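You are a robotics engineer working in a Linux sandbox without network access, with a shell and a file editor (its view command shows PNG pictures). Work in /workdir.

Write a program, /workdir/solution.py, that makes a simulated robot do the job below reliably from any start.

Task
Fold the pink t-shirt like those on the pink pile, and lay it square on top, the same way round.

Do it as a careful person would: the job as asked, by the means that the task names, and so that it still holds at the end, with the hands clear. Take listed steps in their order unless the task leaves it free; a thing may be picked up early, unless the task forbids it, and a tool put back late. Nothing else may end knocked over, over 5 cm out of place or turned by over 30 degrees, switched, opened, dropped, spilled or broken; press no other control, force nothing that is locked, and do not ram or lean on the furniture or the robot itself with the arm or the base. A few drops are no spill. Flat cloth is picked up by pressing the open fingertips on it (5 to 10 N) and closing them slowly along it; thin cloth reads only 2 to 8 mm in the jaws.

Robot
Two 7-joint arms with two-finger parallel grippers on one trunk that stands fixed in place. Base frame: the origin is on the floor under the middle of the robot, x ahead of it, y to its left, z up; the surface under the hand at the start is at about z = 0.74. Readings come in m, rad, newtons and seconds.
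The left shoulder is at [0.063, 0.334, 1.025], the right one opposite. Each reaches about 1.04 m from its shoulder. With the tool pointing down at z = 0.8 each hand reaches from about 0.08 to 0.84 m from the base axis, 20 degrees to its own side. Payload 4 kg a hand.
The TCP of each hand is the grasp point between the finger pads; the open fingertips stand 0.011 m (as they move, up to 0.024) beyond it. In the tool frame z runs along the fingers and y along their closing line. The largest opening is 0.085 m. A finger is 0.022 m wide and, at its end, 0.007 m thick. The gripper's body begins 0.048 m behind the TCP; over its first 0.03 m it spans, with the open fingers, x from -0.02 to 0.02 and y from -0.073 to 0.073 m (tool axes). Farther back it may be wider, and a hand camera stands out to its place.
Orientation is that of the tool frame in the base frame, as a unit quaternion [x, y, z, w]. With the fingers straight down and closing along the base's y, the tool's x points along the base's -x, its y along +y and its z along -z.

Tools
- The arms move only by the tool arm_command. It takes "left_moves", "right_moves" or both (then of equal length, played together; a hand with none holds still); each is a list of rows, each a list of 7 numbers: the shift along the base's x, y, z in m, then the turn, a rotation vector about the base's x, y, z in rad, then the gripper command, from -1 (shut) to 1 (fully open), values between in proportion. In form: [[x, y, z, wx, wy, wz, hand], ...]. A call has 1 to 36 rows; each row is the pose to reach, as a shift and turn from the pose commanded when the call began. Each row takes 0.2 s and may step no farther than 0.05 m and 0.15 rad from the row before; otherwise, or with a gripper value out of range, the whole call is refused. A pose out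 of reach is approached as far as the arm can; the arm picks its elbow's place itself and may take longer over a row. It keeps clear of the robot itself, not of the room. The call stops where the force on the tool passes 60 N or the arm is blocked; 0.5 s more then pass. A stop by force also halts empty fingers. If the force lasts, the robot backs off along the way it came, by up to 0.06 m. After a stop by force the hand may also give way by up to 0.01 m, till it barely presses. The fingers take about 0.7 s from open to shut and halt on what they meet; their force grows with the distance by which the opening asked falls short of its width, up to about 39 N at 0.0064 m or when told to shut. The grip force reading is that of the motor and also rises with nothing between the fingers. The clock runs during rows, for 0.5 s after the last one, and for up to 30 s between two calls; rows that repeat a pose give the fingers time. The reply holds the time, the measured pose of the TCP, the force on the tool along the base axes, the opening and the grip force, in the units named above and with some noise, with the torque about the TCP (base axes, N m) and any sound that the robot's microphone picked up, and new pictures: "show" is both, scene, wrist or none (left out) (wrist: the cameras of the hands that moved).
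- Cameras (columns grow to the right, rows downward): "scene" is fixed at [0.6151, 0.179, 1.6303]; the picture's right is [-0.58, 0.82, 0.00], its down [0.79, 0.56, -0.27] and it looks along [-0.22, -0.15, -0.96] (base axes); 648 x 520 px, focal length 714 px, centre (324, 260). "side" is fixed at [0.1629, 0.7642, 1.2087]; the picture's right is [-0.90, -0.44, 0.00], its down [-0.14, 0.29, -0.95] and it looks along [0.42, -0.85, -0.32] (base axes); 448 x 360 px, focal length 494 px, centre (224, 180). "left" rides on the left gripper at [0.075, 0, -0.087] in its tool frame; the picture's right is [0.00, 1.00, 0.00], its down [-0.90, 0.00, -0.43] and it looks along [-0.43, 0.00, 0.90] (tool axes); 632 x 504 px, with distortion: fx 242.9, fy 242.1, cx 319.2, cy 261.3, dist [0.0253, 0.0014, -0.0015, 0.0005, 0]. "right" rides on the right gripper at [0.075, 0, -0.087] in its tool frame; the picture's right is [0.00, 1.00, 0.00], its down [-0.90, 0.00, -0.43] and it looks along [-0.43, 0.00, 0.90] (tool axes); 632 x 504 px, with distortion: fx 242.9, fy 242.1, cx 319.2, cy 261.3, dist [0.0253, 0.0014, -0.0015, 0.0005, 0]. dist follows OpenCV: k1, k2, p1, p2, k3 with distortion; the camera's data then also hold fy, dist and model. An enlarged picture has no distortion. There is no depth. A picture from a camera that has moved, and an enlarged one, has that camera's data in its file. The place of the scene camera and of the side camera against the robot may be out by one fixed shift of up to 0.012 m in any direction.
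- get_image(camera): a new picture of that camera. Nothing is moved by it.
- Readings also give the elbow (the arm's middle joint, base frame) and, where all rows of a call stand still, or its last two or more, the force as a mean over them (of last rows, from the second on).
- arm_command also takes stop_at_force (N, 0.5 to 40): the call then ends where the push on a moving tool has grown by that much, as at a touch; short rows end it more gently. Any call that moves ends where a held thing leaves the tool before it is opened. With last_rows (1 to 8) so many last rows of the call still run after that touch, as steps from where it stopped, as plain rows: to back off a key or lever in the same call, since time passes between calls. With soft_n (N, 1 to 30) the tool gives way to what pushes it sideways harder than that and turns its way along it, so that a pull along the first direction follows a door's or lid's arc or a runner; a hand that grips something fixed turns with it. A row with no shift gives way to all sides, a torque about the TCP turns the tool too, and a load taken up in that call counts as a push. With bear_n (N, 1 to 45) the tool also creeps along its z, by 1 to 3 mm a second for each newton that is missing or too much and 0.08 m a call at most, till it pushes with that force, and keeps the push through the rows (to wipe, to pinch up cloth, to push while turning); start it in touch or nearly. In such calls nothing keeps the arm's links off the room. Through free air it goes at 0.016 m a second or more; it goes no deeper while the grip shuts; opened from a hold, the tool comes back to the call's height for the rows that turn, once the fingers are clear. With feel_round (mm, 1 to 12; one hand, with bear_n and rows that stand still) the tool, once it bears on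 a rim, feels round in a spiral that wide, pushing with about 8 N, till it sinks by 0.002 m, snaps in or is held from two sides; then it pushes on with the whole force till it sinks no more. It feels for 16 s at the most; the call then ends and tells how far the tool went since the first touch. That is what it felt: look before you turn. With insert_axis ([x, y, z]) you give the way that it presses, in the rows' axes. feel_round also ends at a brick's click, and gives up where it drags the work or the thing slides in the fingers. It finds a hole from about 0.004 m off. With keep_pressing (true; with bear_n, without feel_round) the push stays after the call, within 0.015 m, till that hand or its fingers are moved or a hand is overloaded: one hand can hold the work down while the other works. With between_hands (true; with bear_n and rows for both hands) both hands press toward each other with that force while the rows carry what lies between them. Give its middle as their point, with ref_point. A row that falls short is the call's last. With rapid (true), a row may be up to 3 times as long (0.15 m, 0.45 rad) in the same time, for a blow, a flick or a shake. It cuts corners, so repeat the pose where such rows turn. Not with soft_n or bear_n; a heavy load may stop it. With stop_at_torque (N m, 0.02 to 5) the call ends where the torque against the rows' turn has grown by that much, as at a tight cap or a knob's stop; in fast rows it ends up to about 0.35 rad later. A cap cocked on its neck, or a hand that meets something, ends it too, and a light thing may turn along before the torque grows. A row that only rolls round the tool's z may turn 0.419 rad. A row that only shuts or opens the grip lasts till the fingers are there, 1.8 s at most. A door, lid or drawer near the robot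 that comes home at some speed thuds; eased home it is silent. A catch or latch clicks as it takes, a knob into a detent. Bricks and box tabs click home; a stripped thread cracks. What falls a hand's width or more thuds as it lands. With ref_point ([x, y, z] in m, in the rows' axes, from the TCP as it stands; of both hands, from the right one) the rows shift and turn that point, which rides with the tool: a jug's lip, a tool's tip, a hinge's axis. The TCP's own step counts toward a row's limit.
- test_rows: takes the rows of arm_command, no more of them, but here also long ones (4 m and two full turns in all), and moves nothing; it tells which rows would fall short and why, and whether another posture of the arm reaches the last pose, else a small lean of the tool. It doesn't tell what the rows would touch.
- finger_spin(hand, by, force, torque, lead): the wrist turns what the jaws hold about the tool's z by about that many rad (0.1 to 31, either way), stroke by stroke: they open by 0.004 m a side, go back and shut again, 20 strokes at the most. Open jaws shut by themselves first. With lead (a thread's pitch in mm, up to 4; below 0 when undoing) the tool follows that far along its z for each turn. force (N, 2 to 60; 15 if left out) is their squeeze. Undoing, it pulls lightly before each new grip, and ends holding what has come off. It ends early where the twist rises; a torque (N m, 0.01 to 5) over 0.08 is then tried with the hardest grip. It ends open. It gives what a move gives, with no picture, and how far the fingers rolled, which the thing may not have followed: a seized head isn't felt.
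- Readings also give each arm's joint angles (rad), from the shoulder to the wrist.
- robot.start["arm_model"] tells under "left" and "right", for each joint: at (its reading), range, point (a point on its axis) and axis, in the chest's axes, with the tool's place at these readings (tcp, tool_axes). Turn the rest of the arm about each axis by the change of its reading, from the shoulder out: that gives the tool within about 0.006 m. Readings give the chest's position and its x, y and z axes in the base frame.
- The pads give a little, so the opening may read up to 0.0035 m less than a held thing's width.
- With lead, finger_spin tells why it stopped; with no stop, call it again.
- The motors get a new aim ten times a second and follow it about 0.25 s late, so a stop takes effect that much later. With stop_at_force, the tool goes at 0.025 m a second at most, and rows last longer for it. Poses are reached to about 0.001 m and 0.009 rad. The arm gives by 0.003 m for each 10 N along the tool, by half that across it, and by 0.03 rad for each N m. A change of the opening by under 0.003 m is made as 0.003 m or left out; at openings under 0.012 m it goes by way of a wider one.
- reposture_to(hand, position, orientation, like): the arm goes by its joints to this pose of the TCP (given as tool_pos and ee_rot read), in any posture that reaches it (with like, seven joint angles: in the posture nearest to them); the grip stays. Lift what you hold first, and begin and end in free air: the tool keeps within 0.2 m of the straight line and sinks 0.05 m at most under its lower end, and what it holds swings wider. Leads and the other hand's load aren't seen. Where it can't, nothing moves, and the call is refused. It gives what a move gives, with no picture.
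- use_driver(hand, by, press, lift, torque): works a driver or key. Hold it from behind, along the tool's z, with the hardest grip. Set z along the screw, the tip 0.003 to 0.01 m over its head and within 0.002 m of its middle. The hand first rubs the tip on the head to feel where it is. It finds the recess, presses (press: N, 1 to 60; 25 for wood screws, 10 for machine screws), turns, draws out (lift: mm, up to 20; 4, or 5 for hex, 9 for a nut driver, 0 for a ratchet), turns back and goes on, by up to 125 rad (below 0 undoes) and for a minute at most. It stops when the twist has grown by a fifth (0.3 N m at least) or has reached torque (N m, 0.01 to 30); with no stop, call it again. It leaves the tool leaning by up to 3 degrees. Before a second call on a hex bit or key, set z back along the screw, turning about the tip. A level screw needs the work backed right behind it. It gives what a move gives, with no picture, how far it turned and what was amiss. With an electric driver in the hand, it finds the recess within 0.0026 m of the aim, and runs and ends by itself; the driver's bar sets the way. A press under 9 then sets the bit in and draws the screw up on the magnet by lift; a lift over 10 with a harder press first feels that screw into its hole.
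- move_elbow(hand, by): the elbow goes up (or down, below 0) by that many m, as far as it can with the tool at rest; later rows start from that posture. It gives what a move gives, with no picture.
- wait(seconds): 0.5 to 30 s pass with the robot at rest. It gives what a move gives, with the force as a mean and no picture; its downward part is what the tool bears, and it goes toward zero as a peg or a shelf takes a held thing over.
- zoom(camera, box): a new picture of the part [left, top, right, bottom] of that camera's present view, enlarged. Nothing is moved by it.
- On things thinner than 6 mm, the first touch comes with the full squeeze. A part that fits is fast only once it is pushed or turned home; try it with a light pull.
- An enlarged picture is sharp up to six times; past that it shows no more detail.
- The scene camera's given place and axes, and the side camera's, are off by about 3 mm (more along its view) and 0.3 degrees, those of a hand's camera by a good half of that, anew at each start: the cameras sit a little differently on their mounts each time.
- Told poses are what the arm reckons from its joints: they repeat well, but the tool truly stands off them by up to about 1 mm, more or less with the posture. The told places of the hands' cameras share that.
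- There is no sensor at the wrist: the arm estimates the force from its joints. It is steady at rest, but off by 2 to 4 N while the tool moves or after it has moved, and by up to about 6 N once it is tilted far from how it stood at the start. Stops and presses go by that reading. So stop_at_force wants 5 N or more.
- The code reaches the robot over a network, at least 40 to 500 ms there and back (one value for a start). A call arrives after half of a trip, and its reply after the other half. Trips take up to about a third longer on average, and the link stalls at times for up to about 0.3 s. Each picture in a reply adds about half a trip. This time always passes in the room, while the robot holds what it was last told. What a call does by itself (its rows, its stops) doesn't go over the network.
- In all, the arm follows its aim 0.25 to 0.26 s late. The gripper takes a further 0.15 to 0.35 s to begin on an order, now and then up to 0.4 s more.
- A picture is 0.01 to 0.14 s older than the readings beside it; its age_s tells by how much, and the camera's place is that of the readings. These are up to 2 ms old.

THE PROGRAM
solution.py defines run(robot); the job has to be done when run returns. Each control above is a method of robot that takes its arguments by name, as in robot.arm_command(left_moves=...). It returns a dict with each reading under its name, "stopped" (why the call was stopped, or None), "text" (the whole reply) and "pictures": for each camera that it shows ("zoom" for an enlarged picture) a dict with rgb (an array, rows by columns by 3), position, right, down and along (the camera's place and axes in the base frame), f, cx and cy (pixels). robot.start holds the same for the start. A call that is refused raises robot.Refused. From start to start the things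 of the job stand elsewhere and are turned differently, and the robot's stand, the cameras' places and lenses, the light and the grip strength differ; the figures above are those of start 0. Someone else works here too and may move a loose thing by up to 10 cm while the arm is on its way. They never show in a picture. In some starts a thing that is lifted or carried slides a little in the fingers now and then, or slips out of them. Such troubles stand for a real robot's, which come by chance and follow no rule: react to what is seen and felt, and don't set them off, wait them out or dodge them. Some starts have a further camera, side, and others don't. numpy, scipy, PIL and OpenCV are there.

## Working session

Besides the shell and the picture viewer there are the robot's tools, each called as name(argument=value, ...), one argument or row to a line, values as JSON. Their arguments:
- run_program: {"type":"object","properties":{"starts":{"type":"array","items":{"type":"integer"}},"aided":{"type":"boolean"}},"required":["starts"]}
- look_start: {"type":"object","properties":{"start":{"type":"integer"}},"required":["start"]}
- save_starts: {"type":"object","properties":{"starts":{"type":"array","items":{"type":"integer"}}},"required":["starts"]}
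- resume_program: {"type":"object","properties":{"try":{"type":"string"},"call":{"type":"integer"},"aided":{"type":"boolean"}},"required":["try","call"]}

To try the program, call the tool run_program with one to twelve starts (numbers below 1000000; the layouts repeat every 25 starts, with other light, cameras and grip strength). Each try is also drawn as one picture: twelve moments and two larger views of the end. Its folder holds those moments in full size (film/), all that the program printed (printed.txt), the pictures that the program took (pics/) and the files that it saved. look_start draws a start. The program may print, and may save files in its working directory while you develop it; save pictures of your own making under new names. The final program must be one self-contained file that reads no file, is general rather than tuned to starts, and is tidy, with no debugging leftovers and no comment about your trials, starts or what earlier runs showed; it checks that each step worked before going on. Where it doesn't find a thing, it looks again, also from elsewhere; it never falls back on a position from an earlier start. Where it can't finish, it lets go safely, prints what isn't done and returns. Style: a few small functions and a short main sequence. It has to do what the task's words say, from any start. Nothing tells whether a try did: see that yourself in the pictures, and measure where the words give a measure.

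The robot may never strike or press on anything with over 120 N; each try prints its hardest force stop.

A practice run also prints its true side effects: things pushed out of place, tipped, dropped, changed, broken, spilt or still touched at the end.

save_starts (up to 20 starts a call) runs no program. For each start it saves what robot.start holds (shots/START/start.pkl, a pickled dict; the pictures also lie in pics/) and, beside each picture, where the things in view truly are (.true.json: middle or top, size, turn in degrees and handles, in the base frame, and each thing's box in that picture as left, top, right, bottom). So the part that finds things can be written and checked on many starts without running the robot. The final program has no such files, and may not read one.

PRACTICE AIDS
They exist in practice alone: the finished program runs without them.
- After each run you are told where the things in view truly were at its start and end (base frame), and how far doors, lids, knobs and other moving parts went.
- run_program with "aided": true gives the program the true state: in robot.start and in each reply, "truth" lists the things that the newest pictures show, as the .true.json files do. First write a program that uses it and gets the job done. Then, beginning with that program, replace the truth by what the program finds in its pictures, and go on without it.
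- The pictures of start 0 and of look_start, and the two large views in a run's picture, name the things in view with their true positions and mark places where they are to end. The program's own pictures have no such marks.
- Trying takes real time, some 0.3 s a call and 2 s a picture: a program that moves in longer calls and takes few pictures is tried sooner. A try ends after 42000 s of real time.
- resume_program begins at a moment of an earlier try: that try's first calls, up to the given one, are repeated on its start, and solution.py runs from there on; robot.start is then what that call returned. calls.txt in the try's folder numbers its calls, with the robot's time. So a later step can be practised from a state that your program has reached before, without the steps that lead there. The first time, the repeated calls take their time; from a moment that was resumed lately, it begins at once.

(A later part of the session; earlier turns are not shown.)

```bash
cd /workdir; sed -n 1,520p solution.py
```

```text
"""Shake out the pink t-shirt, fold it like those on the pile and lay it on top."""
import contextlib

import cv2
import numpy as np
from scipy import ndimage, optimize
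from scipy.spatial.transform import Rotation

HANDS = ('left', 'right')
EITHER_WAY = (HANDS, HANDS[::-1])
OTHER = {'left': 'right', 'right': 'left'}
SIDE = {'left': 1.0, 'right': -1.0}
SHOULDER = {h: np.array([0.063, 0.334 * SIDE[h], 1.025]) for h in HANDS}
UPPER_ARM, FOREARM, WRIST_TO_TCP = 0.421, 0.315, 0.31
OPEN, PINCH = 0.085, 0.04
TABLE = 0.74
UP = np.array([0.0, 0.0, 1.0])

# The top view's grid in the base frame.
CELL, ORIGIN, GRID = 0.002, np.array([0.1, -1.1]), (520, 1050)

# Half of the t-shirt's outline: across from its middle, and up from its collar.
PATTERN = np.array([(0, -0.019), (0.03, -0.014), (0.0575, 0), (0.067, -0.01), (0.15, -0.047), (0.21, -0.088),
                    (0.269, -0.136), (0.209, -0.2245), (0.168, -0.205), (0.165, -0.475), (0, -0.475)])
FOLDED = np.array([0.205, 0.232])


class Setback(Exception):
    """A step did not work out; the job goes on from a fresh look."""


def unit(v):
    return np.asarray(v, float) / (np.linalg.norm(v) + 1e-12)


def heading(a):
    return np.array([np.cos(a), np.sin(a)])


def angle(v):
    return np.arctan2(v[1], v[0])


def wrap(a, period=2 * np.pi):
    return (a + period / 2) % period - period / 2


def placed(frame, points):
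    """Points given across and along a frame (x, y, heading), in the base frame."""
    along = heading(frame[2])
    return frame[:2] + np.asarray(points, float) @ np.array([[along[1], -along[0]], along])


def within(frame, points):
    along = heading(frame[2])
    return (np.asarray(points, float) - frame[:2]) @ np.array([[along[1], -along[0]], along]).T


def direction(frame, way):
    return unit(placed(frame, way) - frame[:2])


def turned(vector, by):
    return np.linalg.norm(vector) * heading(angle(vector) + by)


def least(plans):
    """Of plans that begin with their cost, the cheapest."""
    return min(plans, key=lambda plan: plan[0])


def both_halves(half):
    return np.vstack([half[::-1] * [-1, 1], half])


def spaced(corners, step):
    """Points along a chain of straight lines, and the normals to their left."""
    points, normals = [], []
    for a, b in zip(corners[:-1], corners[1:]):
        count = int(round(np.linalg.norm(b - a) / step))
        points += [a + (b - a) * (k + 0.5) / count for k in range(count)]
        normals += [heading(angle(b - a) + np.pi / 2)] * count
    return np.array(points), np.array(normals)


def rectangle(size):
    return np.array([(-1, 1), (1, 1), (1, -1), (-1, -1), (-1, 1)]) * size / 2


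# ---------------------------------------------------------------- seeing

def to_cell(points):
    return (np.asarray(points) - ORIGIN) / CELL


def cells_of(mask):
    return np.argwhere(mask) * CELL + ORIGIN


def lookup(field, points):
    return ndimage.map_coordinates(field, np.moveaxis(to_cell(points), -1, 0), order=1, mode='nearest')


def polygon(corners):
    mask = np.zeros(GRID, np.uint8)
    return cv2.fillPoly(mask, [np.round(to_cell(corners)[:, ::-1] * 8).astype(np.int32)], 1, shift=3) > 0


def footprint(frame, margin=0.0):
    """The cells that a folded t-shirt covers, with a margin around them."""
    return polygon(placed(frame, rectangle(FOLDED + 2 * margin)))


def depth_in(mask):
    """Distance to the mask's edge, positive inside."""
    inside, outside = (cv2.distanceTransform(m.astype(np.uint8), cv2.DIST_L2, 5) for m in (mask, ~mask))
    return np.where(mask, inside - 0.5, 0.5 - outside).clip(-500, 500) * CELL


def largest(mask):
    labels, count = ndimage.label(mask)
    return labels == 1 + np.argmax(np.bincount(labels.ravel())[1:]) if count else mask


def contour(mask):
    chains, _ = cv2.findContours(mask.astype(np.uint8), cv2.RETR_EXTERNAL, cv2.CHAIN_APPROX_NONE)
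    return max(chains, key=len)[:, 0, ::-1] * CELL + ORIGIN


def area(mask):
    return mask.sum() * CELL ** 2


def from_above(picture, z):
    """A hand camera's picture laid on the plane at height z, and how well it shows each cell."""
    axes = np.array([picture['right'], picture['down'], picture['along']], np.float32)
    cells = np.moveaxis(np.indices(GRID), 0, -1) * CELL + ORIGIN
    rays = (np.dstack([cells, np.full(GRID, z)]) - picture['position']).astype(np.float32)
    x, y, depth = np.moveaxis(rays @ axes.T, -1, 0)
    x, y = (np.clip(v / np.maximum(depth, 1e-3), -3, 3) for v in (x, y))
    k1, k2, p1, p2, k3 = picture.get('dist', np.zeros(5))
    r2 = x * x + y * y
    radial = 1 + r2 * (k1 + r2 * (k2 + r2 * k3))
    column = picture['cx'] + picture['f'] * (x * radial + 2 * p1 * x * y + p2 * (r2 + 2 * x * x))
    row = picture['cy'] + picture.get('fy', picture['f']) * (y * radial + p1 * (r2 + 2 * y * y) + 2 * p2 * x * y)
    clear_of_fingers = y < 0.13
    seen = (depth > 0.05) & (column > 2) & (column < picture['rgb'].shape[1] - 3) & (row > 2) & clear_of_fingers
    rgb = cv2.remap(picture['rgb'].astype(np.float32), column.astype(np.float32), row.astype(np.float32),
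                    cv2.INTER_LINEAR)
    return cv2.GaussianBlur(rgb, (0, 0), 0.7), seen * np.abs(rays[..., 2]) / np.linalg.norm(rays, axis=2)


def pinkness(rgb):
    return (rgb[..., 0] + rgb[..., 2] - 2 * rgb[..., 1]) / (rgb.sum(axis=-1) + 30)


def hidden_by(pile, eye, z):
    """The cells at height z that the pile (x, y, heading, top) covers for an eye."""
    base = placed(pile, rectangle(FOLDED + 0.04))
    top = eye[:2] + (base - eye[:2]) * (eye[2] - z) / (eye[2] - pile[3])
    return polygon(cv2.convexHull(np.vstack([base, top]).astype(np.float32))[:, 0])


class View:
    """Where pink cloth lies, pieced together from pictures."""

    def __init__(self, pictures, z=TABLE + 0.005, pile=None):
        best, self.pink = np.zeros(GRID), np.zeros(GRID, bool)
        for picture in pictures:
            rgb, quality = from_above(picture, z)
            if pile is not None:
                quality[hidden_by(pile, picture['position'], z)] = 0
            self.pink = np.where(quality > best, pinkness(rgb) > 0.115, self.pink)
            best = np.maximum(best, quality)
        self.seen = best > 0
        self.cloth = ndimage.binary_opening(ndimage.binary_fill_holes(self.pink))
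        self.printed = self.cloth & ~self.pink


def find_table(pictures):
    """The convex patch of table colour around the pink things."""
    found = np.zeros(GRID, bool)
    for picture in pictures:
        rgb, quality = from_above(picture, TABLE)
        away = -depth_in(ndimage.binary_opening((pinkness(rgb) > 0.115) & (quality > 0), iterations=4))
        around = (away > 0.02) & (away < 0.05) & (quality > 0)
        if around.any():
            ratio = rgb / np.median(rgb[around], axis=0)
            smooth = ndimage.gaussian_gradient_magnitude(np.log(rgb.sum(axis=2) + 10), 2) < 0.02
            alike = (ratio.min(axis=2) > 0.6) & (np.ptp(ratio, axis=2) < 0.16) & smooth & (quality > 0)
            labels, _ = ndimage.label(ndimage.binary_opening(alike, iterations=3))
            votes = np.bincount(labels[around], minlength=2)[1:]
            found |= ndimage.binary_dilation(labels == 1 + np.argmax(votes), iterations=3)
    if not found.any():
        raise Setback('the table is not in sight')
    return polygon(cv2.convexHull(cells_of(found).astype(np.float32))[:, 0])


def misfit(depth, points, normals):
    """How far each point of an outline lies from a cloth's edge that faces the same way."""
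    return np.max([np.abs(lookup(depth, points + normals * by) + by) for by in (-0.008, 0.008)], axis=0)


def outline_cost(depth, frames, points, normals, tolerance):
    """For each frame, the mean misfit of an outline that is laid in it."""
    frames = np.atleast_2d(frames)
    turns = np.array([[np.sin(frames[:, 2]), -np.cos(frames[:, 2])], heading(frames[:, 2])])
    spots, faces = (np.einsum('pi,ijf->fpj', v, turns) for v in (points, normals))
    return np.minimum(misfit(depth, spots + frames[:, None, :2], faces), tolerance).mean(axis=1)


def fit_outline(mask, corners, tolerance=0.015, near=None):
    """The frame that lays an outline best on the mask's edge, anywhere or near a given frame, and its mean misfit."""
    depth, (points, normals) = depth_in(mask), spaced(corners, 0.008)
    guesses = [near]
    if near is None:
        edge = np.vstack([chain[::4, 0, ::-1] for chain in cv2.findContours(
            mask.astype(np.uint8), cv2.RETR_EXTERNAL, cv2.CHAIN_APPROX_NONE)[0]]) * CELL + ORIGIN
        facing = angle([-lookup(slope, edge) for slope in np.gradient(ndimage.gaussian_filter(depth, 4))])
        frames = np.array([(*(spot - placed(np.array([0, 0, turn]), point)), turn)
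                           for spot, face in zip(edge, facing) for point, normal in zip(points[::7], normals[::7])
                           for turn in face - angle(normal) + np.pi / 2 + np.array([-0.1, 0.1])])
        guesses = frames[np.argsort(outline_cost(depth, frames, points[::3], normals[::3], tolerance))[:16]]
    steps = np.vstack([np.zeros(3), np.diag([0.008, 0.008, 0.04])])
    best = min((optimize.minimize(lambda frame: outline_cost(depth, frame, points, normals, tolerance)[0], guess,
                                  method='Nelder-Mead', options={'initial_simplex': guess + steps, 'xatol': 3e-4})
                for guess in guesses), key=lambda fit: fit.fun)
    return np.array([*best.x[:2], wrap(best.x[2])]), best.fun


def box_around(mask, way=0.0):
    """The frame and size of the least rectangle around a mask, headed as nearly as can be along a direction."""
    middle, size, turn = cv2.minAreaRect(cells_of(mask).astype(np.float32))
    quarters = np.round(wrap(way - np.radians(turn + 90)) / (np.pi / 2))
    return (np.array([*middle, wrap(np.radians(turn + 90) + quarters * np.pi / 2)]),
            np.array(size[::-1] if quarters % 2 else size) + CELL)


def find_folded(view):
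    """The frame of a folded t-shirt, headed for its collar: the print lies away from that."""
    if area(view.cloth) > 0.03:
        frame, error = fit_outline(view.cloth, rectangle(np.full(2, FOLDED.mean())), 0.02)
        core = (depth_in(view.cloth) > 0.07) & footprint(frame, -0.04)
        mask = view.cloth & (depth_in(core) > -0.078)
        if error < 0.014 and area(view.printed & mask) > 4e-4:
            return box_around(mask, angle(box_around(mask)[0][:2] - cells_of(view.printed & mask).mean(axis=0)))[0]
    raise Setback('the pile is not in sight')


def height_of_print(pictures, frame):
    """The height at which two pictures agree on the print inside a frame."""
    patch = footprint(frame, -0.025)
    low, high = TABLE, TABLE + 0.1
    for _ in range(2):
        heights = np.linspace(low, high, 9)
        scores = [np.corrcoef([pinkness(from_above(p, z)[0][patch]) for p in pictures])[0, 1] for z in heights]
        z = heights[np.argmax(scores)]
        low, high = z - 0.01, z + 0.01
    return z


def end_toward(mask, spot):
    """The point of a heap that is nearest to a spot beyond it, and the heading in which it sticks out."""
    cells = cells_of(mask)
    tip = cells[np.argmin(np.linalg.norm(cells - spot, axis=1))]
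    return tip, angle(tip - cells[np.linalg.norm(cells - tip, axis=1) < 0.04].mean(axis=0))


def sleeve_like(mask):
    """The end of a heap that stands out most between notches, as a sleeve does, and its heading."""
    beyond = -depth_in(depth_in(mask) > min(0.035, 0.8 * depth_in(mask).max())) - 0.035
    notches = (depth_in(depth_in(mask) > -0.04) > 0.042) & ~mask
    labels, count = ndimage.label(mask & (beyond > 0.004))
    found = [(0, *end_toward(mask, SHOULDER['left'][:2]))]
    for part in (labels == label for label in range(1, count + 1)):
        if area(part) > 1e-4:
            cells, out = cells_of(part), beyond[part]
            tip, root = cells[out > out.max() - 0.006].mean(axis=0), cells[out < out.min() + 0.004].mean(axis=0)
            root = root if np.linalg.norm(tip - root) > 0.005 else cells_of(mask).mean(axis=0)
            found.append((area(part) * (area(notches & (depth_in(part) > -0.03)) + 2e-5), tip, angle(tip - root)))
    return max(found, key=lambda end: end[0])[1:]


def farthest(mask, near, way, radius):
    """The point of the mask's edge, within a radius of a place, that lies farthest along a direction."""
    edge = contour(mask)
    edge = edge[np.linalg.norm(edge - near, axis=1) < radius]
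    if not len(edge):
        raise Setback('a corner of the t-shirt is not where it belongs')
    return edge[np.argmax(edge @ way)]


def edge_near(mask, point, way):
    """Where the mask's edge crosses the line through a point, going along a direction."""
    steps = np.arange(-0.05, 0.05, 0.001)
    inside = lookup(mask.astype(float), point + steps[:, None] * way) > 0.5
    if not inside.any():
        raise Setback('an edge of the t-shirt is not where it belongs')
    return point + steps[inside].max() * way


def shows_front(view, frame):
    return area(view.printed & polygon(placed(frame, rectangle(np.array([0.18, 0.18])) + (0, -0.16)))) > 2e-4


def matches(mask, frame, corners):
    """The share of a stretch of the outline that lies on the mask's edge."""
    points, normals = spaced(corners, 0.004)
    return np.mean(misfit(depth_in(mask), placed(frame, points), placed(frame, normals) - frame[:2]) < 0.015)


def fit_print(printed, motif, way):
    """The frame, headed about that way, in which the points of a motif cover a print best."""
    middle, soft = cells_of(printed).mean(axis=0), ndimage.gaussian_filter(printed.astype(float), 1.5)
    frames = [np.array([*placed(np.array([*middle, turn]), -motif.mean(axis=0)), turn])
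              for turn in way + np.arange(-0.6, 0.6, 0.01)]
    return max(frames, key=lambda frame: lookup(soft, placed(frame, motif)).mean())


def bulge(edge):
    """The point of an outline that sticks out farthest from the left or right side, and by how much."""
    beside = np.abs(edge[:, 1]) < 0.1
    sides = [np.median(edge[beside & (edge[:, 0] * side > 0), 0]) for side in (-1, 1)]
    beyond = np.maximum(sides[0] - edge[:, 0], edge[:, 0] - sides[1])
    widest = edge[np.argmax(beyond)]
    return np.median(edge[np.abs(edge[:, 0] - widest[0]) < 0.004], axis=0), beyond.max()

# ---------------------------------------------------------------- moving
# A pose is x, y, z of the shut fingertips, the heading of the hand's camera, the lean of the fingers toward
# x and y, and the opening.

TIP = 0.0245    # from the TCP to the shut fingertips
CHEST = 0.132   # the least x at which a wrist clears the trunk
WRIST, ELBOW = 8, 13    # their places among the balls of an arm's shape
ELBOW_UP = [-0.68, 0.4, 0.0, 1.25, 0.0, 1.5, 0.0]


def leaning(by):
    """The rotation that swings fingers from straight down toward a level direction, by its length."""
    return Rotation.from_rotvec(np.asarray(by) @ [[0, -1, 0], [1, 0, 0]])


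def rotation(pose):
    return leaning(pose[..., 4:6]) * Rotation.from_rotvec(pose[..., 3:4] * UP) * Rotation.from_quat([1, 0, 0, 0])


def poses_of(tip, turns, near_yaw, opening):
    """The poses that have these rotations, with their headings as near as can be to a given one."""
    z = np.atleast_2d(turns.apply(UP))
    lean = (heading(angle(z.T)) * np.arccos(np.clip(-z[:, 2], -1, 1))).T
    yaw = near_yaw + wrap(angle((leaning(-lean) * turns).apply([1, 0, 0]).T) - near_yaw)
    return np.c_[np.tile(tip, (len(z), 1)), yaw, lean, np.full(len(z), opening)]


def tcp(pose):
    return pose[:3] - TIP * rotation(pose).apply(UP)


def shifted(pose, by=(0, 0, 0), opening=None):
    return np.array([*(pose[:3] + by), *pose[3:6], pose[6] if opening is None else opening])


def raised(poses, by):
    return {hand: shifted(pose, by * UP) for hand, pose in poses.items()}


def azimuth(hand, point):
    return angle(np.asarray(point[:2]) - SHOULDER[hand][:2])


def distance(hand, point):
    return np.linalg.norm(np.asarray(point)[..., :2] - SHOULDER[hand][:2], axis=-1)


def arm_shape(hand, poses):
    """For each pose, the reach that is left (below zero if out of reach) and balls that enclose the arm, elbow up."""
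    poses = np.atleast_2d(poses)
    x, y, z = np.moveaxis(rotation(poses).as_matrix(), 2, 0)
    tip, shoulder = poses[:, :3], SHOULDER[hand]
    wrist = tip - (TIP + WRIST_TO_TCP) * z
    span = np.linalg.norm(wrist - shoulder, axis=1)
    rise = np.arcsin((wrist - shoulder)[:, 2] / span) + np.arccos(
        np.clip((UPPER_ARM ** 2 + span ** 2 - FOREARM ** 2) / (2 * UPPER_ARM * span), -1, 1))
    elbow = shoulder + UPPER_ARM * np.c_[(heading(angle((wrist - shoulder).T)) * np.cos(rise)).T, np.sin(rise)]
    bend = np.arccos(np.clip(np.sum((wrist - elbow) * z, axis=1) / FOREARM, -1, 1))
    balls = [(tip - 0.03 * z, 0.02 + poses[:, 6] / 2), (tip - 0.11 * z + 0.075 * x, 0.035),
             (tip - 0.2 * z + 0.05 * x, 0.045)]
    balls += [(tip - 0.09 * z + side * y, 0.035) for side in (-0.035, 0.035)]
    balls += [(tip - back * z, 0.05) for back in (0.15, 0.21, 0.27)]
    balls += [(p, 0.052) for p in (*np.linspace(wrist, elbow, 6), *np.linspace(elbow, shoulder, 6)[1:4])]
    balls += [(np.broadcast_to(shoulder, tip.shape), 0.09)]
    slack = np.min([0.72 - span, span - 0.25, (1.95 - bend) * 0.3, (1.42 - rise) * 0.2, wrist[:, 0] - CHEST], axis=0)
    return slack, np.stack([np.c_[middle, np.broadcast_to(radius, len(poses))] for middle, radius in balls], axis=1)


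def gaps_between(left, right):
    """The clearance of each shape of one arm from each shape of the other."""
    left, right = left[:, None, :, None], right[None, :, None, :]
    return np.min(np.linalg.norm(left[..., :3] - right[..., :3], axis=-1) - left[..., 3] - right[..., 3], axis=(2, 3))


def cheapest(options):
    """Of the (cost, pose) options of each hand, the best that are in reach and keep the arms apart, and their cost."""
    short = {}
    for hand, listed in options.items():
        costs, poses = map(np.array, zip(*listed))
        slack, balls = arm_shape(hand, poses)
        costs = costs + 200 * np.maximum(0, 0.008 - slack)
        best = np.argsort(costs)[:80]
        short[hand] = costs[best], poses[best], balls[best]
    if len(short) == 1:
        return {hand: short[hand][1][0]}, short[hand][0][0]
    left, right = short['left'], short['right']
    total = left[0][:, None] + right[0] + 60 * np.maximum(0, 0.035 - gaps_between(left[2], right[2]))
    i, j = np.unravel_index(np.argmin(total), total.shape)
    return {'left': left[1][i], 'right': right[1][j]}, total[i, j]


def choose(options):
    return cheapest(options)[0]


def pinch_options(hand, point, closing, z=TABLE, opening=PINCH, then=0.0, askew=1.0):
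    """Poses with both fingertips on the surface, leaving the wrist room for a turn; askew or leaning ones cost."""
    options = []
    for turn in np.arange(-1.5, 1.51, 0.15):
        for flip in (0, np.pi, -np.pi):
            roll = wrap(closing + np.pi / 2 + turn - azimuth(hand, point), np.pi) + flip
            yaw, most = azimuth(hand, point) + roll, max(abs(roll), abs(roll + then))
            for lean in np.arange(-0.4, 0.95, 0.1) if most < 2.45 else ():
                back = 0.011 * np.cos(lean) * np.clip(lean / 0.3, -1, 1)
                pose = [*(point + back * heading(yaw)), z + 0.011 * abs(np.sin(lean)), yaw, *(lean * heading(yaw))]
                options.append((askew * abs(turn) + 0.6 * abs(lean) + 0.1 * most, np.array([*pose, opening])))
    return options


def hold_options(hand, point, yaw, lean=(0, 0), opening=0.0):
    """Poses with the fingertips at a point; departing from the lean that is asked for costs."""
    out = heading(azimuth(hand, point))
    yaw = azimuth(hand, point) + np.clip(yaw - azimuth(hand, point), -2.5, 2.5)
    return [(np.hypot(more, aside), np.array([*point, yaw, *(lean + more * out - aside * np.array([0, SIDE[hand]])),
                                              opening]))
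            for more in np.arange(-0.6, 1.7, 0.1) for aside in (-0.6, -0.3, 0, 0.2, 0.4)]


def push_options(hand, point, way, easy):
    """Poses with the open fingertips side by side at a point, to push along a direction; other leans cost."""
    yaw = azimuth(hand, point) + wrap(angle(-way) - azimuth(hand, point))
    options = []
    for lean in np.arange(-0.6, 1, 0.05):
        shut = np.add(point, [*(0.013 * np.sin(lean) * way), 0.011 * abs(np.sin(lean)) - 0.013 * np.cos(lean)])
        options.append((abs(lean - easy), np.array([*shut, yaw, *(lean * way), OPEN])))
    return options


def untwisted(grips, points, turn, along, pitch, toe):
    """Poses that carry two grips on an edge to these points, and their cost.

    For reach, both hands rather pitch farther about the edge than twist the cloth in its plane.
    """
    twists, plans = np.arange(-1.2, 1.21, 0.1), []
    for more in np.arange(-pitch, 1.25 - pitch, 0.1):
        options = {}
        for hand, grip in grips.items():
            sideways = leaning((twists[:, None] + toe * SIDE[hand]) * (along[1], -along[0]))
            turns = leaning((pitch + more) * along) * sideways * Rotation.from_rotvec(turn * UP) * rotation(grip)
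            poses = poses_of(points[hand], turns, grip[3] + turn, 0)
            overwound = np.maximum(0, np.abs(poses[:, 3] - azimuth(hand, points[hand])) - 2.5)
            options[hand] = list(zip(2 * np.abs(twists) + 3 * overwound, poses))
        poses, cost = cheapest(options)
        plans.append((poses, cost + 0.4 * abs(more)))
    return min(plans, key=lambda plan: plan[1])


def shutting(pose, wait, inward, sweep):
    """Rows that wait for the press and shut; in a sweep the hand moves in, so that the inner finger stays put."""
    closing = heading(pose[3] + np.pi / 2)
    shift = np.array([*(closing * (closing @ inward) * pose[6] / 2), 0])
    return [pose] * wait + [shifted(pose, part * shift, 0) for part in ((0.1, 0.5, 1, 1) if sweep else (0,))]


def view_pose(hand, target, height=0.4, yaw=None):
    """A pose from which the hand's camera has the target in the middle of what the fingers leave free."""
    out = heading(azimuth(hand, target))
    yaw = angle(out) if yaw is None else yaw
    return choose({hand: [(abs(lean), np.array([*(target[:2] - out * height * np.tan(lean)), TABLE + height, yaw,
                                                *(lean * out), OPEN])) for lean in np.arange(-0.4, 1, 0.05)]})[hand]


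def rest_pose(hand):
    return np.array([0.42, 0.62 * SIDE[hand], 1.08, 0.6 * SIDE[hand], 0, 0, OPEN])


class Arms:
    """Both arms, moved through poses in the base frame."""

    def __init__(self, robot):
        self.robot, self.reply = robot, robot.start
        self.pose = {hand: self.measured(hand, self.reply[hand + '_grip_width']) for hand in HANDS}

    def measured(self, hand, opening):
        turn = Rotation.from_quat(self.reply[hand + '_ee_rot'])
        tip = self.reply[hand + '_tool_pos'] + TIP * turn.apply(UP)
        wrist_roll = sum(self.reply[hand + '_joint angles'][4::2])
        return poses_of(tip, turn, azimuth(hand, tip) - SIDE[hand] * wrist_roll, opening)[0]

    def holds(self, hand):
        return self.pose[hand][6] == 0 and 0.0008 < self.reply[hand + '_grip_width'] < 0.02

    def holding(self, points, turn=0.0):
        """Poses that hold the cloth at these points, the hands turned by an angle from how they stand."""
        return choose({hand: hold_options(hand, point, self.pose[hand][3] + turn) for hand, point in points.items()})

    def play(self, rows, **options):
        """One call through a pose per row; tells whether it ran to its end."""
        moves = {}
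        for hand, poses in rows.items():
            start, back = tcp(self.pose[hand]), rotation(self.pose[hand]).inv()
            moves[hand + '_moves'] = [np.r_[tcp(p) - start, (rotation(p) * back).as_rotvec(),
                                            np.clip(2 * p[6] / OPEN - 1, -1, 1)].tolist() for p in poses]
```

```bash
cd /workdir; sed -n 520,900p solution.py
```

```text
                                            np.clip(2 * p[6] / OPEN - 1, -1, 1)].tolist() for p in poses]
        self.reply = self.robot.arm_command(**moves, **options)
        for hand, poses in rows.items():
            reached = self.measured(hand, poses[-1][6])
            astray = np.linalg.norm((reached - poses[-1])[:6] * (1, 1, 1, 0.08, 0.08, 0.08)) > 0.006
            self.pose[hand] = reached if astray or self.reply['stopped'] or 'bear_n' in options else poses[-1]
        return not self.reply['stopped']

    def move(self, *ways, speed=0.22, pause=0, **options):
        """Through way points, each a pose for one hand or both, at about that speed."""
        rapid = speed > 0.23
        last = {hand: self.pose[hand] for way in ways for hand in way}
        rows = {hand: [] for hand in last}
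        for way in ways:
            goal = {**last, **way}
            count = max(max(np.linalg.norm((goal[h] - last[h])[:3]) / (0.2 * speed),
                            (abs(goal[h][3] - last[h][3]) + np.linalg.norm((goal[h] - last[h])[4:6]))
                            / (0.25 if rapid else 0.14), 1) for h in last)
            for hand in last:
                rows[hand] += list(np.linspace(last[hand], goal[hand], int(np.ceil(count)) + 1)[1:])
            last = goal
        for hand in last:
            rows[hand] += [last[hand]] * pause
        if rapid:
            options['rapid'] = True
        for first in range(0, len(rows[hand]), 36):
            part = {hand: poses[first:first + 36] for hand, poses in rows.items()}
            if not self.play(part, **options):
                return False
            if any(self.pose[hand] is not poses[-1] for hand, poses in part.items()):
                break
        return True

    def carry(self, *ways, **options):
        """Move with cloth in the fingers, past a way point that falls short, and check that the cloth stays."""
        holding = [hand for hand in HANDS if self.pose[hand][6] == 0]
        while ways:
            if not self.move(*ways, **options):
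                raise Setback('a move with the t-shirt was cut short: ' + self.reply['stopped'])
            if not all(map(self.holds, holding)):
                raise Setback('the t-shirt slipped out of the fingers')
            away = [sum(np.linalg.norm((self.pose[hand] - way[hand])[:3]) for hand in way) for way in ways]
            ways = ways[1 + np.argmin(away):]

    def clearance(self, ways):
        """The least gap between the arms on their way through way points."""
        last, gaps = self.pose, []
        for way in ways:
            goal = {**last, **way}
            gaps += list(np.diag(gaps_between(*(arm_shape(h, np.linspace(last[h], goal[h], 10))[1] for h in HANDS))))
            last = goal
        return min(gaps)

    def straighten(self, hand):
        """Take an arm whose joints have run to their ends back to its rest, elbow up, if its hand gets clear."""
        self.move({hand: shifted(self.pose[hand], max(0, TABLE + 0.25 - self.pose[hand][2]) * UP)})
        if self.pose[hand][2] < TABLE + 0.14:
            return
        rest = rest_pose(hand)
        with contextlib.suppress(self.robot.Refused):
            self.reply = self.robot.reposture_to(hand=hand, position=tcp(rest).tolist(),
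                                                 orientation=rotation(rest).as_quat().tolist(), like=ELBOW_UP)
            self.pose[hand] = self.measured(hand, self.pose[hand][6])

    def lift_elbows(self, hands):
        """Bring back elbows that have swung aside; less of that is allowed while the forearms are near each other."""
        balls = {hand: arm_shape(hand, self.pose[hand])[1][0, :, :3] for hand in HANDS}
        left, right = (np.linspace(self.reply[hand + '_elbow'], balls[hand][WRIST], 8) for hand in HANDS)
        allowed = 0.06 if np.linalg.norm(left[:, None] - right, axis=2).min() < 0.16 else 0.13
        for hand in hands:
            off = balls[hand][ELBOW] - self.reply[hand + '_elbow']
            if np.linalg.norm(off) > allowed and off[2] > 0.02:
                self.reply = self.robot.move_elbow(hand=hand, by=min(0.4, off[2] + 0.02))

    def short_of(self, poses, by):
        return [hand for hand, pose in poses.items() if np.linalg.norm((self.pose[hand] - pose)[:3]) > by]

    def half_way(self, hand, goal):
        """A pose half way to a goal, and as far ahead as it takes to pass the hand's own shoulder."""
        def slack(middle):
            track = [np.linspace(end, middle, 6)[1:] for end in (self.pose[hand], goal)]
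            return min(0.005, arm_shape(hand, np.vstack(track))[0].min())

        return max((shifted((self.pose[hand] + goal) / 2, (ahead, 0, 0)) for ahead in (0, 0.06, 0.12, 0.18)), key=slack)

    def go(self, poses):
        """Take empty hands to poses in free air, one after the other if they would meet."""
        for hand in poses:
            if abs(self.reply[hand + '_joint angles'][4]) > 1.9:
                self.straighten(hand)
        for attempt in range(3):
            ways = [{hand: self.half_way(hand, pose) for hand, pose in poses.items()}, poses]
            in_turn = [[{h: way[h]} for h in hands if h in poses for way in ways] for hands in EITHER_WAY]
            self.move(*max([ways] + in_turn, key=lambda order: min(0.02, self.clearance(order))), speed=0.5)
            self.lift_elbows(poses)
            astray = self.short_of(poses, 0.02)
            if not astray:
                return
            for hand in astray if attempt == 1 else ():
                self.straighten(hand)
        raise Setback('a hand did not get where it was sent')

    def descend(self, poses):
        """Down to just above poses, and anew if an arm falls short on the way."""
        for _ in range(3):
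            if not self.move(raised(poses, 0.03), raised(poses, 0.006)):
                raise Setback('a hand met something on its way down')
            if not self.short_of(poses, 0.02):
                break
            self.lift_elbows(poses)

    def pinch(self, poses, inward, sweep=False, thickness=0.0):
        """Press the open fingertips on the cloth and close them along it.

        A hand that gets nothing tries again farther in; one that gets less than the thickness, nearer the other hand.
        """
        middle = np.mean([pose[:2] for pose in poses.values()], axis=0)
        self.go(raised(poses, 0.08))
        for force, wait, enough in ((7, 2, thickness), (9, 5, thickness), (10, 12, thickness), (10, 12, 0)):
            self.descend(poses)
            self.play({hand: shutting(self.pose[hand], wait, inward, sweep) for hand in poses}, bear_n=force)
            empty = [hand for hand in poses if not self.holds(hand)]
            poses = {h: pose for h, pose in poses.items() if h in empty or self.reply[h + '_grip_width'] < enough}
            if not poses:
                return
            self.move(raised(poses, 0.01), pause=2)
            self.move(raised(poses, 0.03))
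            for hand, pose in poses.items():
                step = 0.012 * inward if hand in empty else 0.003 * inward + 0.005 * unit(middle - pose[:2])
                poses[hand] = shifted(pose, (*step, 0))
        raise Setback('the fingers closed on nothing')

    def release(self, hands=HANDS):
        """Open the fingers and draw them out along their length."""
        opened = {hand: shifted(self.pose[hand], opening=0.035) for hand in hands}
        self.move(opened)
        clear = {hand: shifted(pose, 0.04 * (UP - rotation(pose).apply(UP))) for hand, pose in opened.items()}
        self.move(choose({h: hold_options(h, pose[:3], pose[3], pose[4:6], pose[6]) for h, pose in clear.items()}))

    def rise(self):
        """Take both hands up off the table, in turn if one arm is in the other's way."""
        poses = choose({hand: hold_options(hand, [*pose[:2], max(pose[2], TABLE + 0.16)], pose[3], opening=pose[6])
                        for hand, pose in self.pose.items()})
        self.move(poses)
        for hand in 2 * self.short_of(poses, 0.02):
            self.move({hand: poses[hand]})

    def picture(self, hand):
        return self.robot.get_image(camera=hand)['pictures'][hand]

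    def pictures(self, poses):
        self.go(poses)
        return [self.picture(hand) for hand in poses]


# ---------------------------------------------------------------- the job

OUTLINE, SHOULDERS, HEM = both_halves(PATTERN), both_halves(PATTERN[:8]), PATTERN[9] * [(1, 1), (-1, 1)]
COLLAR, SLEEVES = both_halves(np.vstack([PATTERN[:4], (0.08, -0.016)])), [(-0.21, -0.11), (0.21, -0.11)]
LENGTH = -PATTERN[-1, 1]
CREASE = {1: (0.087, 0.083), -1: (0.088, 0.077)}  # of each side, from the middle: at the shoulder and at the hem
TRAIL = 1.7     # the heading along which the hanging t-shirt is trailed
PULL = 0.12     # how far it is drawn back by its hem
TAPER = 0.06    # the angle at which the pile's sides run in toward its fold


def views_of(target, height=0.36):
    """A view pose for each hand, on its own side of the target and with its camera toward the other."""
    for apart in np.arange(0.18, 0.5, 0.04):
        poses = {hand: view_pose(hand, target + (0, SIDE[hand] * apart), height, -SIDE[hand] * np.pi / 2)
                 for hand in HANDS}
        if gaps_between(*(arm_shape(hand, pose)[1] for hand, pose in poses.items()))[0, 0] > 0.06:
            break
    return poses


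def nearer_hand(point):
    return min(HANDS, key=lambda hand: distance(hand, point))


def share(one, other):
    """Which hands take two points with the least stretch."""
    return min(EITHER_WAY, key=lambda hands: distance(hands[0], one) ** 4 + distance(hands[1], other) ** 4)


def strain(hand, point, easy=0.68):
    far = distance(hand, point)
    return 10 * (np.maximum(0, far - easy) ** 2 + np.maximum(0, 0.36 - far) ** 2)


def folding_cost(room, middles, frame):
    """For the flat t-shirt at each of these places: want of room, and strain at the points that it is folded by."""
    edge, cost = np.vstack([spaced(OUTLINE, 0.04)[0], (0, -LENGTH / 2)]), 0
    for weight, margin, laid in ((30, 0.035, edge), (10, 0.005, edge + (0, PULL))):
        cost += weight * np.maximum(0, margin - lookup(room, middles[:, None] + placed(frame, laid)).min(axis=1))
    pairs = [[(0.25 * side, -0.16), (0.16 * side, -0.455)] for side in (-1, 1)]
    pairs += [[(-0.085, -0.03), (0.085, -0.03)], [(-0.15, -0.46), (0.15, -0.46)]]
    for one, other in placed(frame, pairs):
        cost += np.min([strain(a, middles + one) + strain(b, middles + other) for a, b in EITHER_WAY], axis=0)
    return cost


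def folded_outline(sides):
    """The t-shirt's outline with these of its sides folded in."""
    halves = {side: PATTERN for side in (-1, 1)}
    for side in sides:
        shoulder, hem = np.add(CREASE[side], 0.003)
        crease = [(shoulder, np.interp(shoulder, *PATTERN[:7].T)), (hem, -LENGTH)]
        halves[side] = np.vstack([PATTERN[:4], crease, PATTERN[-1]])
    return np.vstack([halves[-1][::-1] * (-1, 1), halves[1]])


def folding_arc(grips, creases, way, arc, land, pitch, sweep=0.0):
    """Way points that take two grips over their creases, and their cost; sweep is how far they have yet to move in."""
    ways, cost = [], 0
    for part, height in ((0.15, 0.6), (0.5, 1), (0.8, 0.7), (1, 0)):
        options = {}
        for hand, crease in creases.items():
            grip = grips[hand]
            free = (crease - grip[:2]) @ way - sweep
            z = TABLE + land + height * max(0, min(arc, 0.8 * free) - land)
            lean = grip[4:6] - way * (pitch + grip[4:6] @ way) * part
            options[hand] = hold_options(hand, [*(grip[:2] + (sweep + 2 * free) * part * way), z], grip[3], lean)
        poses, more = cheapest(options)
        ways, cost = ways + [poses], cost + more / 4
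    return ways, cost


def swung(packet, turn, draw, part=1.0):
    """The frame of the folded t-shirt after a part of a swing about its side, with a draw outward and ahead."""
    pivot, drawn = placed(packet, np.array([(-0.1, 0), draw]) * (np.sign(turn), 1))
    middle = pivot + turned(packet[:2] - pivot, turn * part) + min(1, 2 * part) * (drawn - packet[:2])
    return np.array([*middle, packet[2] + turn * part])


class Job:
    """The arms, and what was last seen of the table, the pile (x, y, heading, top) and the t-shirt."""

    def __init__(self, robot):
        self.arms = Arms(robot)
        self.pile = self.home = self.motif = self.table = self.view = self.shirt = self.next_end = None
        self.on_pile = False

    # Looking

    def look_down(self, hand, target, height):
        """One hand's picture of a target, with the other hand out of the way."""
        self.arms.go({hand: view_pose(hand, target, height), OTHER[hand]: rest_pose(OTHER[hand])})
        return self.arms.picture(hand)

    def survey(self, shift):
        """Find the table, the pile and the t-shirt."""
        pictures = []
        for x, y, height in ((0.5, 0.3, 0.48), (0.78, 0.35, 0.45)):
            pictures += self.arms.pictures({h: view_pose(h, np.array([x, y * SIDE[h] + shift]), height) for h in HANDS})
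        if self.pile is None:
            self.table = find_table(pictures)
            self.measure_pile(pictures)
        self.make_out(pictures)
        self.piece_together([self.look_down('left', cells_of(self.shirt).mean(axis=0), 0.4)])

    def measure_pile(self, pictures):
        """Take the pile's height, frame and print from a close look and a picture from aside."""
        rough = find_folded(View(pictures, TABLE + 0.03))
        close, patch = self.look_down(nearer_hand(rough), rough[:2], 0.3), footprint(rough)
        aside = max(pictures, key=lambda p: from_above(p, TABLE)[1][patch].min()
                    * min(0.25, np.linalg.norm((p['position'] - close['position'])[:2])))
        top = height_of_print([close, aside], rough)
        view = View([close], top)
        self.pile = np.array([*find_folded(view), top])
        self.motif = within(self.pile, cells_of(view.printed & footprint(self.pile)))
        self.motif[:, 0] -= self.motif[:, 0].mean()

    def find_pile(self):
        """Look at the pile anew, if need be from elsewhere."""
        for shift, height in (((0, 0), 0.3), ((0.05, -0.05), 0.4), ((-0.05, 0.05), 0.4)):
            view = View([self.look_down(nearer_hand(self.pile), self.pile[:2] + shift, height)], self.pile[3])
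            view.cloth &= footprint(self.pile, 0.12)
            with contextlib.suppress(Setback):
                self.pile[:3] = find_folded(view)
                return
        raise Setback('the pile is not in sight')

    def make_out(self, pictures, z=TABLE + 0.005):
        """Tell the t-shirt from the pile, which is looked for again if the pictures show table in its place."""
        top = View(pictures, self.pile[3])
        if area(footprint(self.pile, -0.015) & top.seen & ~top.cloth) > 0.002:
            with contextlib.suppress(Setback):
                self.find_pile()
        self.view = View(pictures, z, self.pile)
        self.shirt = largest(self.view.cloth & (depth_in(self.table) > -0.08))
        if area(self.shirt) < 0.003:
            raise Setback('the t-shirt is not in sight')

    def piece_together(self, pictures, z=TABLE + 0.005):
        """Make out the t-shirt, with more pictures from elsewhere while part of it is out of sight."""
        for _ in range(3):
            self.make_out(pictures, z)
            cut = self.shirt & ndimage.binary_dilation(~self.view.seen, iterations=2) & ~footprint(self.pile, 0.08)
            if not cut.any():
                return
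            pictures = pictures + self.arms.pictures(views_of(cells_of(largest(cut)).mean(axis=0)))

    def look(self, target, height=0.36, z=TABLE + 0.005):
        self.piece_together(self.arms.pictures(views_of(target, height)), z)

    def room(self):
        """For each cell, the distance to the table's edge or to the pile."""
        return depth_in(self.table & ~footprint(self.pile, 0.02))

    def middle_of_work(self):
        """The free place on the table that is most convenient for both hands."""
        spots = np.array([(x, y) for x in np.arange(0.5, 0.7, 0.02) for y in np.arange(-0.4, 0.45, 0.02)])
        cramped = np.maximum(0, 0.25 - lookup(self.room(), spots))
        cramped += np.maximum(0, -lookup(depth_in(self.table), spots + (0, 0.4)))
        return spots[np.argmin(10 * cramped + np.linalg.norm(spots - (0.55, 0.05), axis=1))]

    # Spreading

    def hang_and_lay(self, ends, way, turn, hanging, drag, clear):
        """Lift the cloth till it hangs, turn it, and draw it down along a heading till the hands are at their ends."""
        now = np.mean([self.arms.pose[hand][:3] for hand in HANDS], axis=0)
        final = np.mean(list(ends.values()), axis=0)
        begin, top = final - heading(way) * (hanging + drag), TABLE + hanging + 0.03

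        def at(middle, z, part=1.0):
            return self.arms.holding({hand: [*(middle + turned(end - final, turn * (part - 1))), z]
                                      for hand, end in ends.items()}, turn * part)

        lift = TABLE + hanging + clear - now[2]
        rising = [at(now[:2] + (begin - now[:2]) * part ** 2, now[2] + lift * min(1, 1.4 * part), part)
                  for part in (0.3, 0.65, 1)]
        laying = [at(begin + (final - begin) * part, TABLE + (top - TABLE) * height + 0.012)
                  for part, height in ((0.25, 0.76), (0.6, 0.36), (0.9, 0.04), (1, 0))]
        self.arms.carry(*rising, speed=0.35, pause=5)
        self.arms.carry(*laying)
        self.arms.release()

    def trail(self, middle, turn):
        """Hang the t-shirt from the left hand, trail it over the table, and take its lowest point with the right."""
        arms, way, begin = self.arms, heading(TRAIL), middle + (0.05, -0.15)
        arms.carry({'left': shifted(arms.pose['left'], 0.1 * UP)},
                   arms.holding({'left': [*begin, TABLE + 0.55]}, turn), speed=0.4)
        arms.carry({**arms.holding({'left': [*(begin + 0.58 * way), TABLE + 0.13]}),
                    'right': view_pose('right', begin + 0.15 * way, 0.4)})
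        strip = largest(View([arms.picture('right')], pile=self.pile).cloth)
        if area(strip) < 0.003:
            raise Setback('the end of the hanging t-shirt is not in sight')
        tip, out = end_toward(strip, begin - 10 * way)
        options = pinch_options('right', tip - 0.02 * heading(out), out)
        arms.pinch({'right': choose({'left': [(0, arms.pose['left'])], 'right': options})['right']}, -heading(out))

    def lay_across(self, middle):
        """Draw the cloth out between both hands, short of taut, and lay it down toward the robot."""
        arms = self.arms
        line = (arms.pose['left'] - arms.pose['right'])[:3]
        gap = min(np.linalg.norm(line), 0.47)
        points = {h: [middle[0] + 0.1, middle[1] + SIDE[h] * gap / 2, TABLE + 0.3] for h in HANDS}
        arms.carry(raised(arms.pose, 0.06), arms.holding(points, wrap(np.pi / 2 - angle(line))), speed=0.35)
        if gap < 0.46:
            taut = not arms.move({h: shifted(arms.pose[h], (0, SIDE[h] * (0.47 - gap) / 2, 0)) for h in HANDS},
                                 speed=0.05, stop_at_force=6)
            gap = np.linalg.norm((arms.pose['left'] - arms.pose['right'])[:3]) - 0.03 * taut
        near, room = max(0.38, cells_of(self.table)[:, 0].min() + 0.06), self.room()
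        track = np.array([(near + x, side * gap / 2) for x in (0, 0.1, 0.2, 0.3) for side in (-1, 1)])
        y = min(middle[1] + np.arange(-0.2, 0.3, 0.01),
                key=lambda y: 10 * max(0, 0.04 - lookup(room, track + (0, y)).min()) + abs(y - middle[1]))
        ends = {hand: np.array([near, y + SIDE[hand] * gap / 2]) for hand in HANDS}
        self.hang_and_lay(ends, np.pi, 0, hanging=0.3, drag=0.08, clear=0.06)
        self.next_end = np.array([near - 0.06, y - gap / 2 - 0.06])

    def end_of_shirt(self, spot):
        """Where to take the end that points to a spot, or else the likeliest sleeve, and that end's heading."""
        free = self.shirt & (self.room() > 0.02)
        free = free if area(free) > 0.002 else self.shirt
        tip, way = sleeve_like(free) if spot is None else end_toward(free, spot)
        return tip - 0.016 * heading(way), way

    def shake_out(self, spot):
        """Lay the t-shirt down by one of its ends and the end farthest from that, which is always a corner."""
        arms, middle = self.arms, self.middle_of_work()
```

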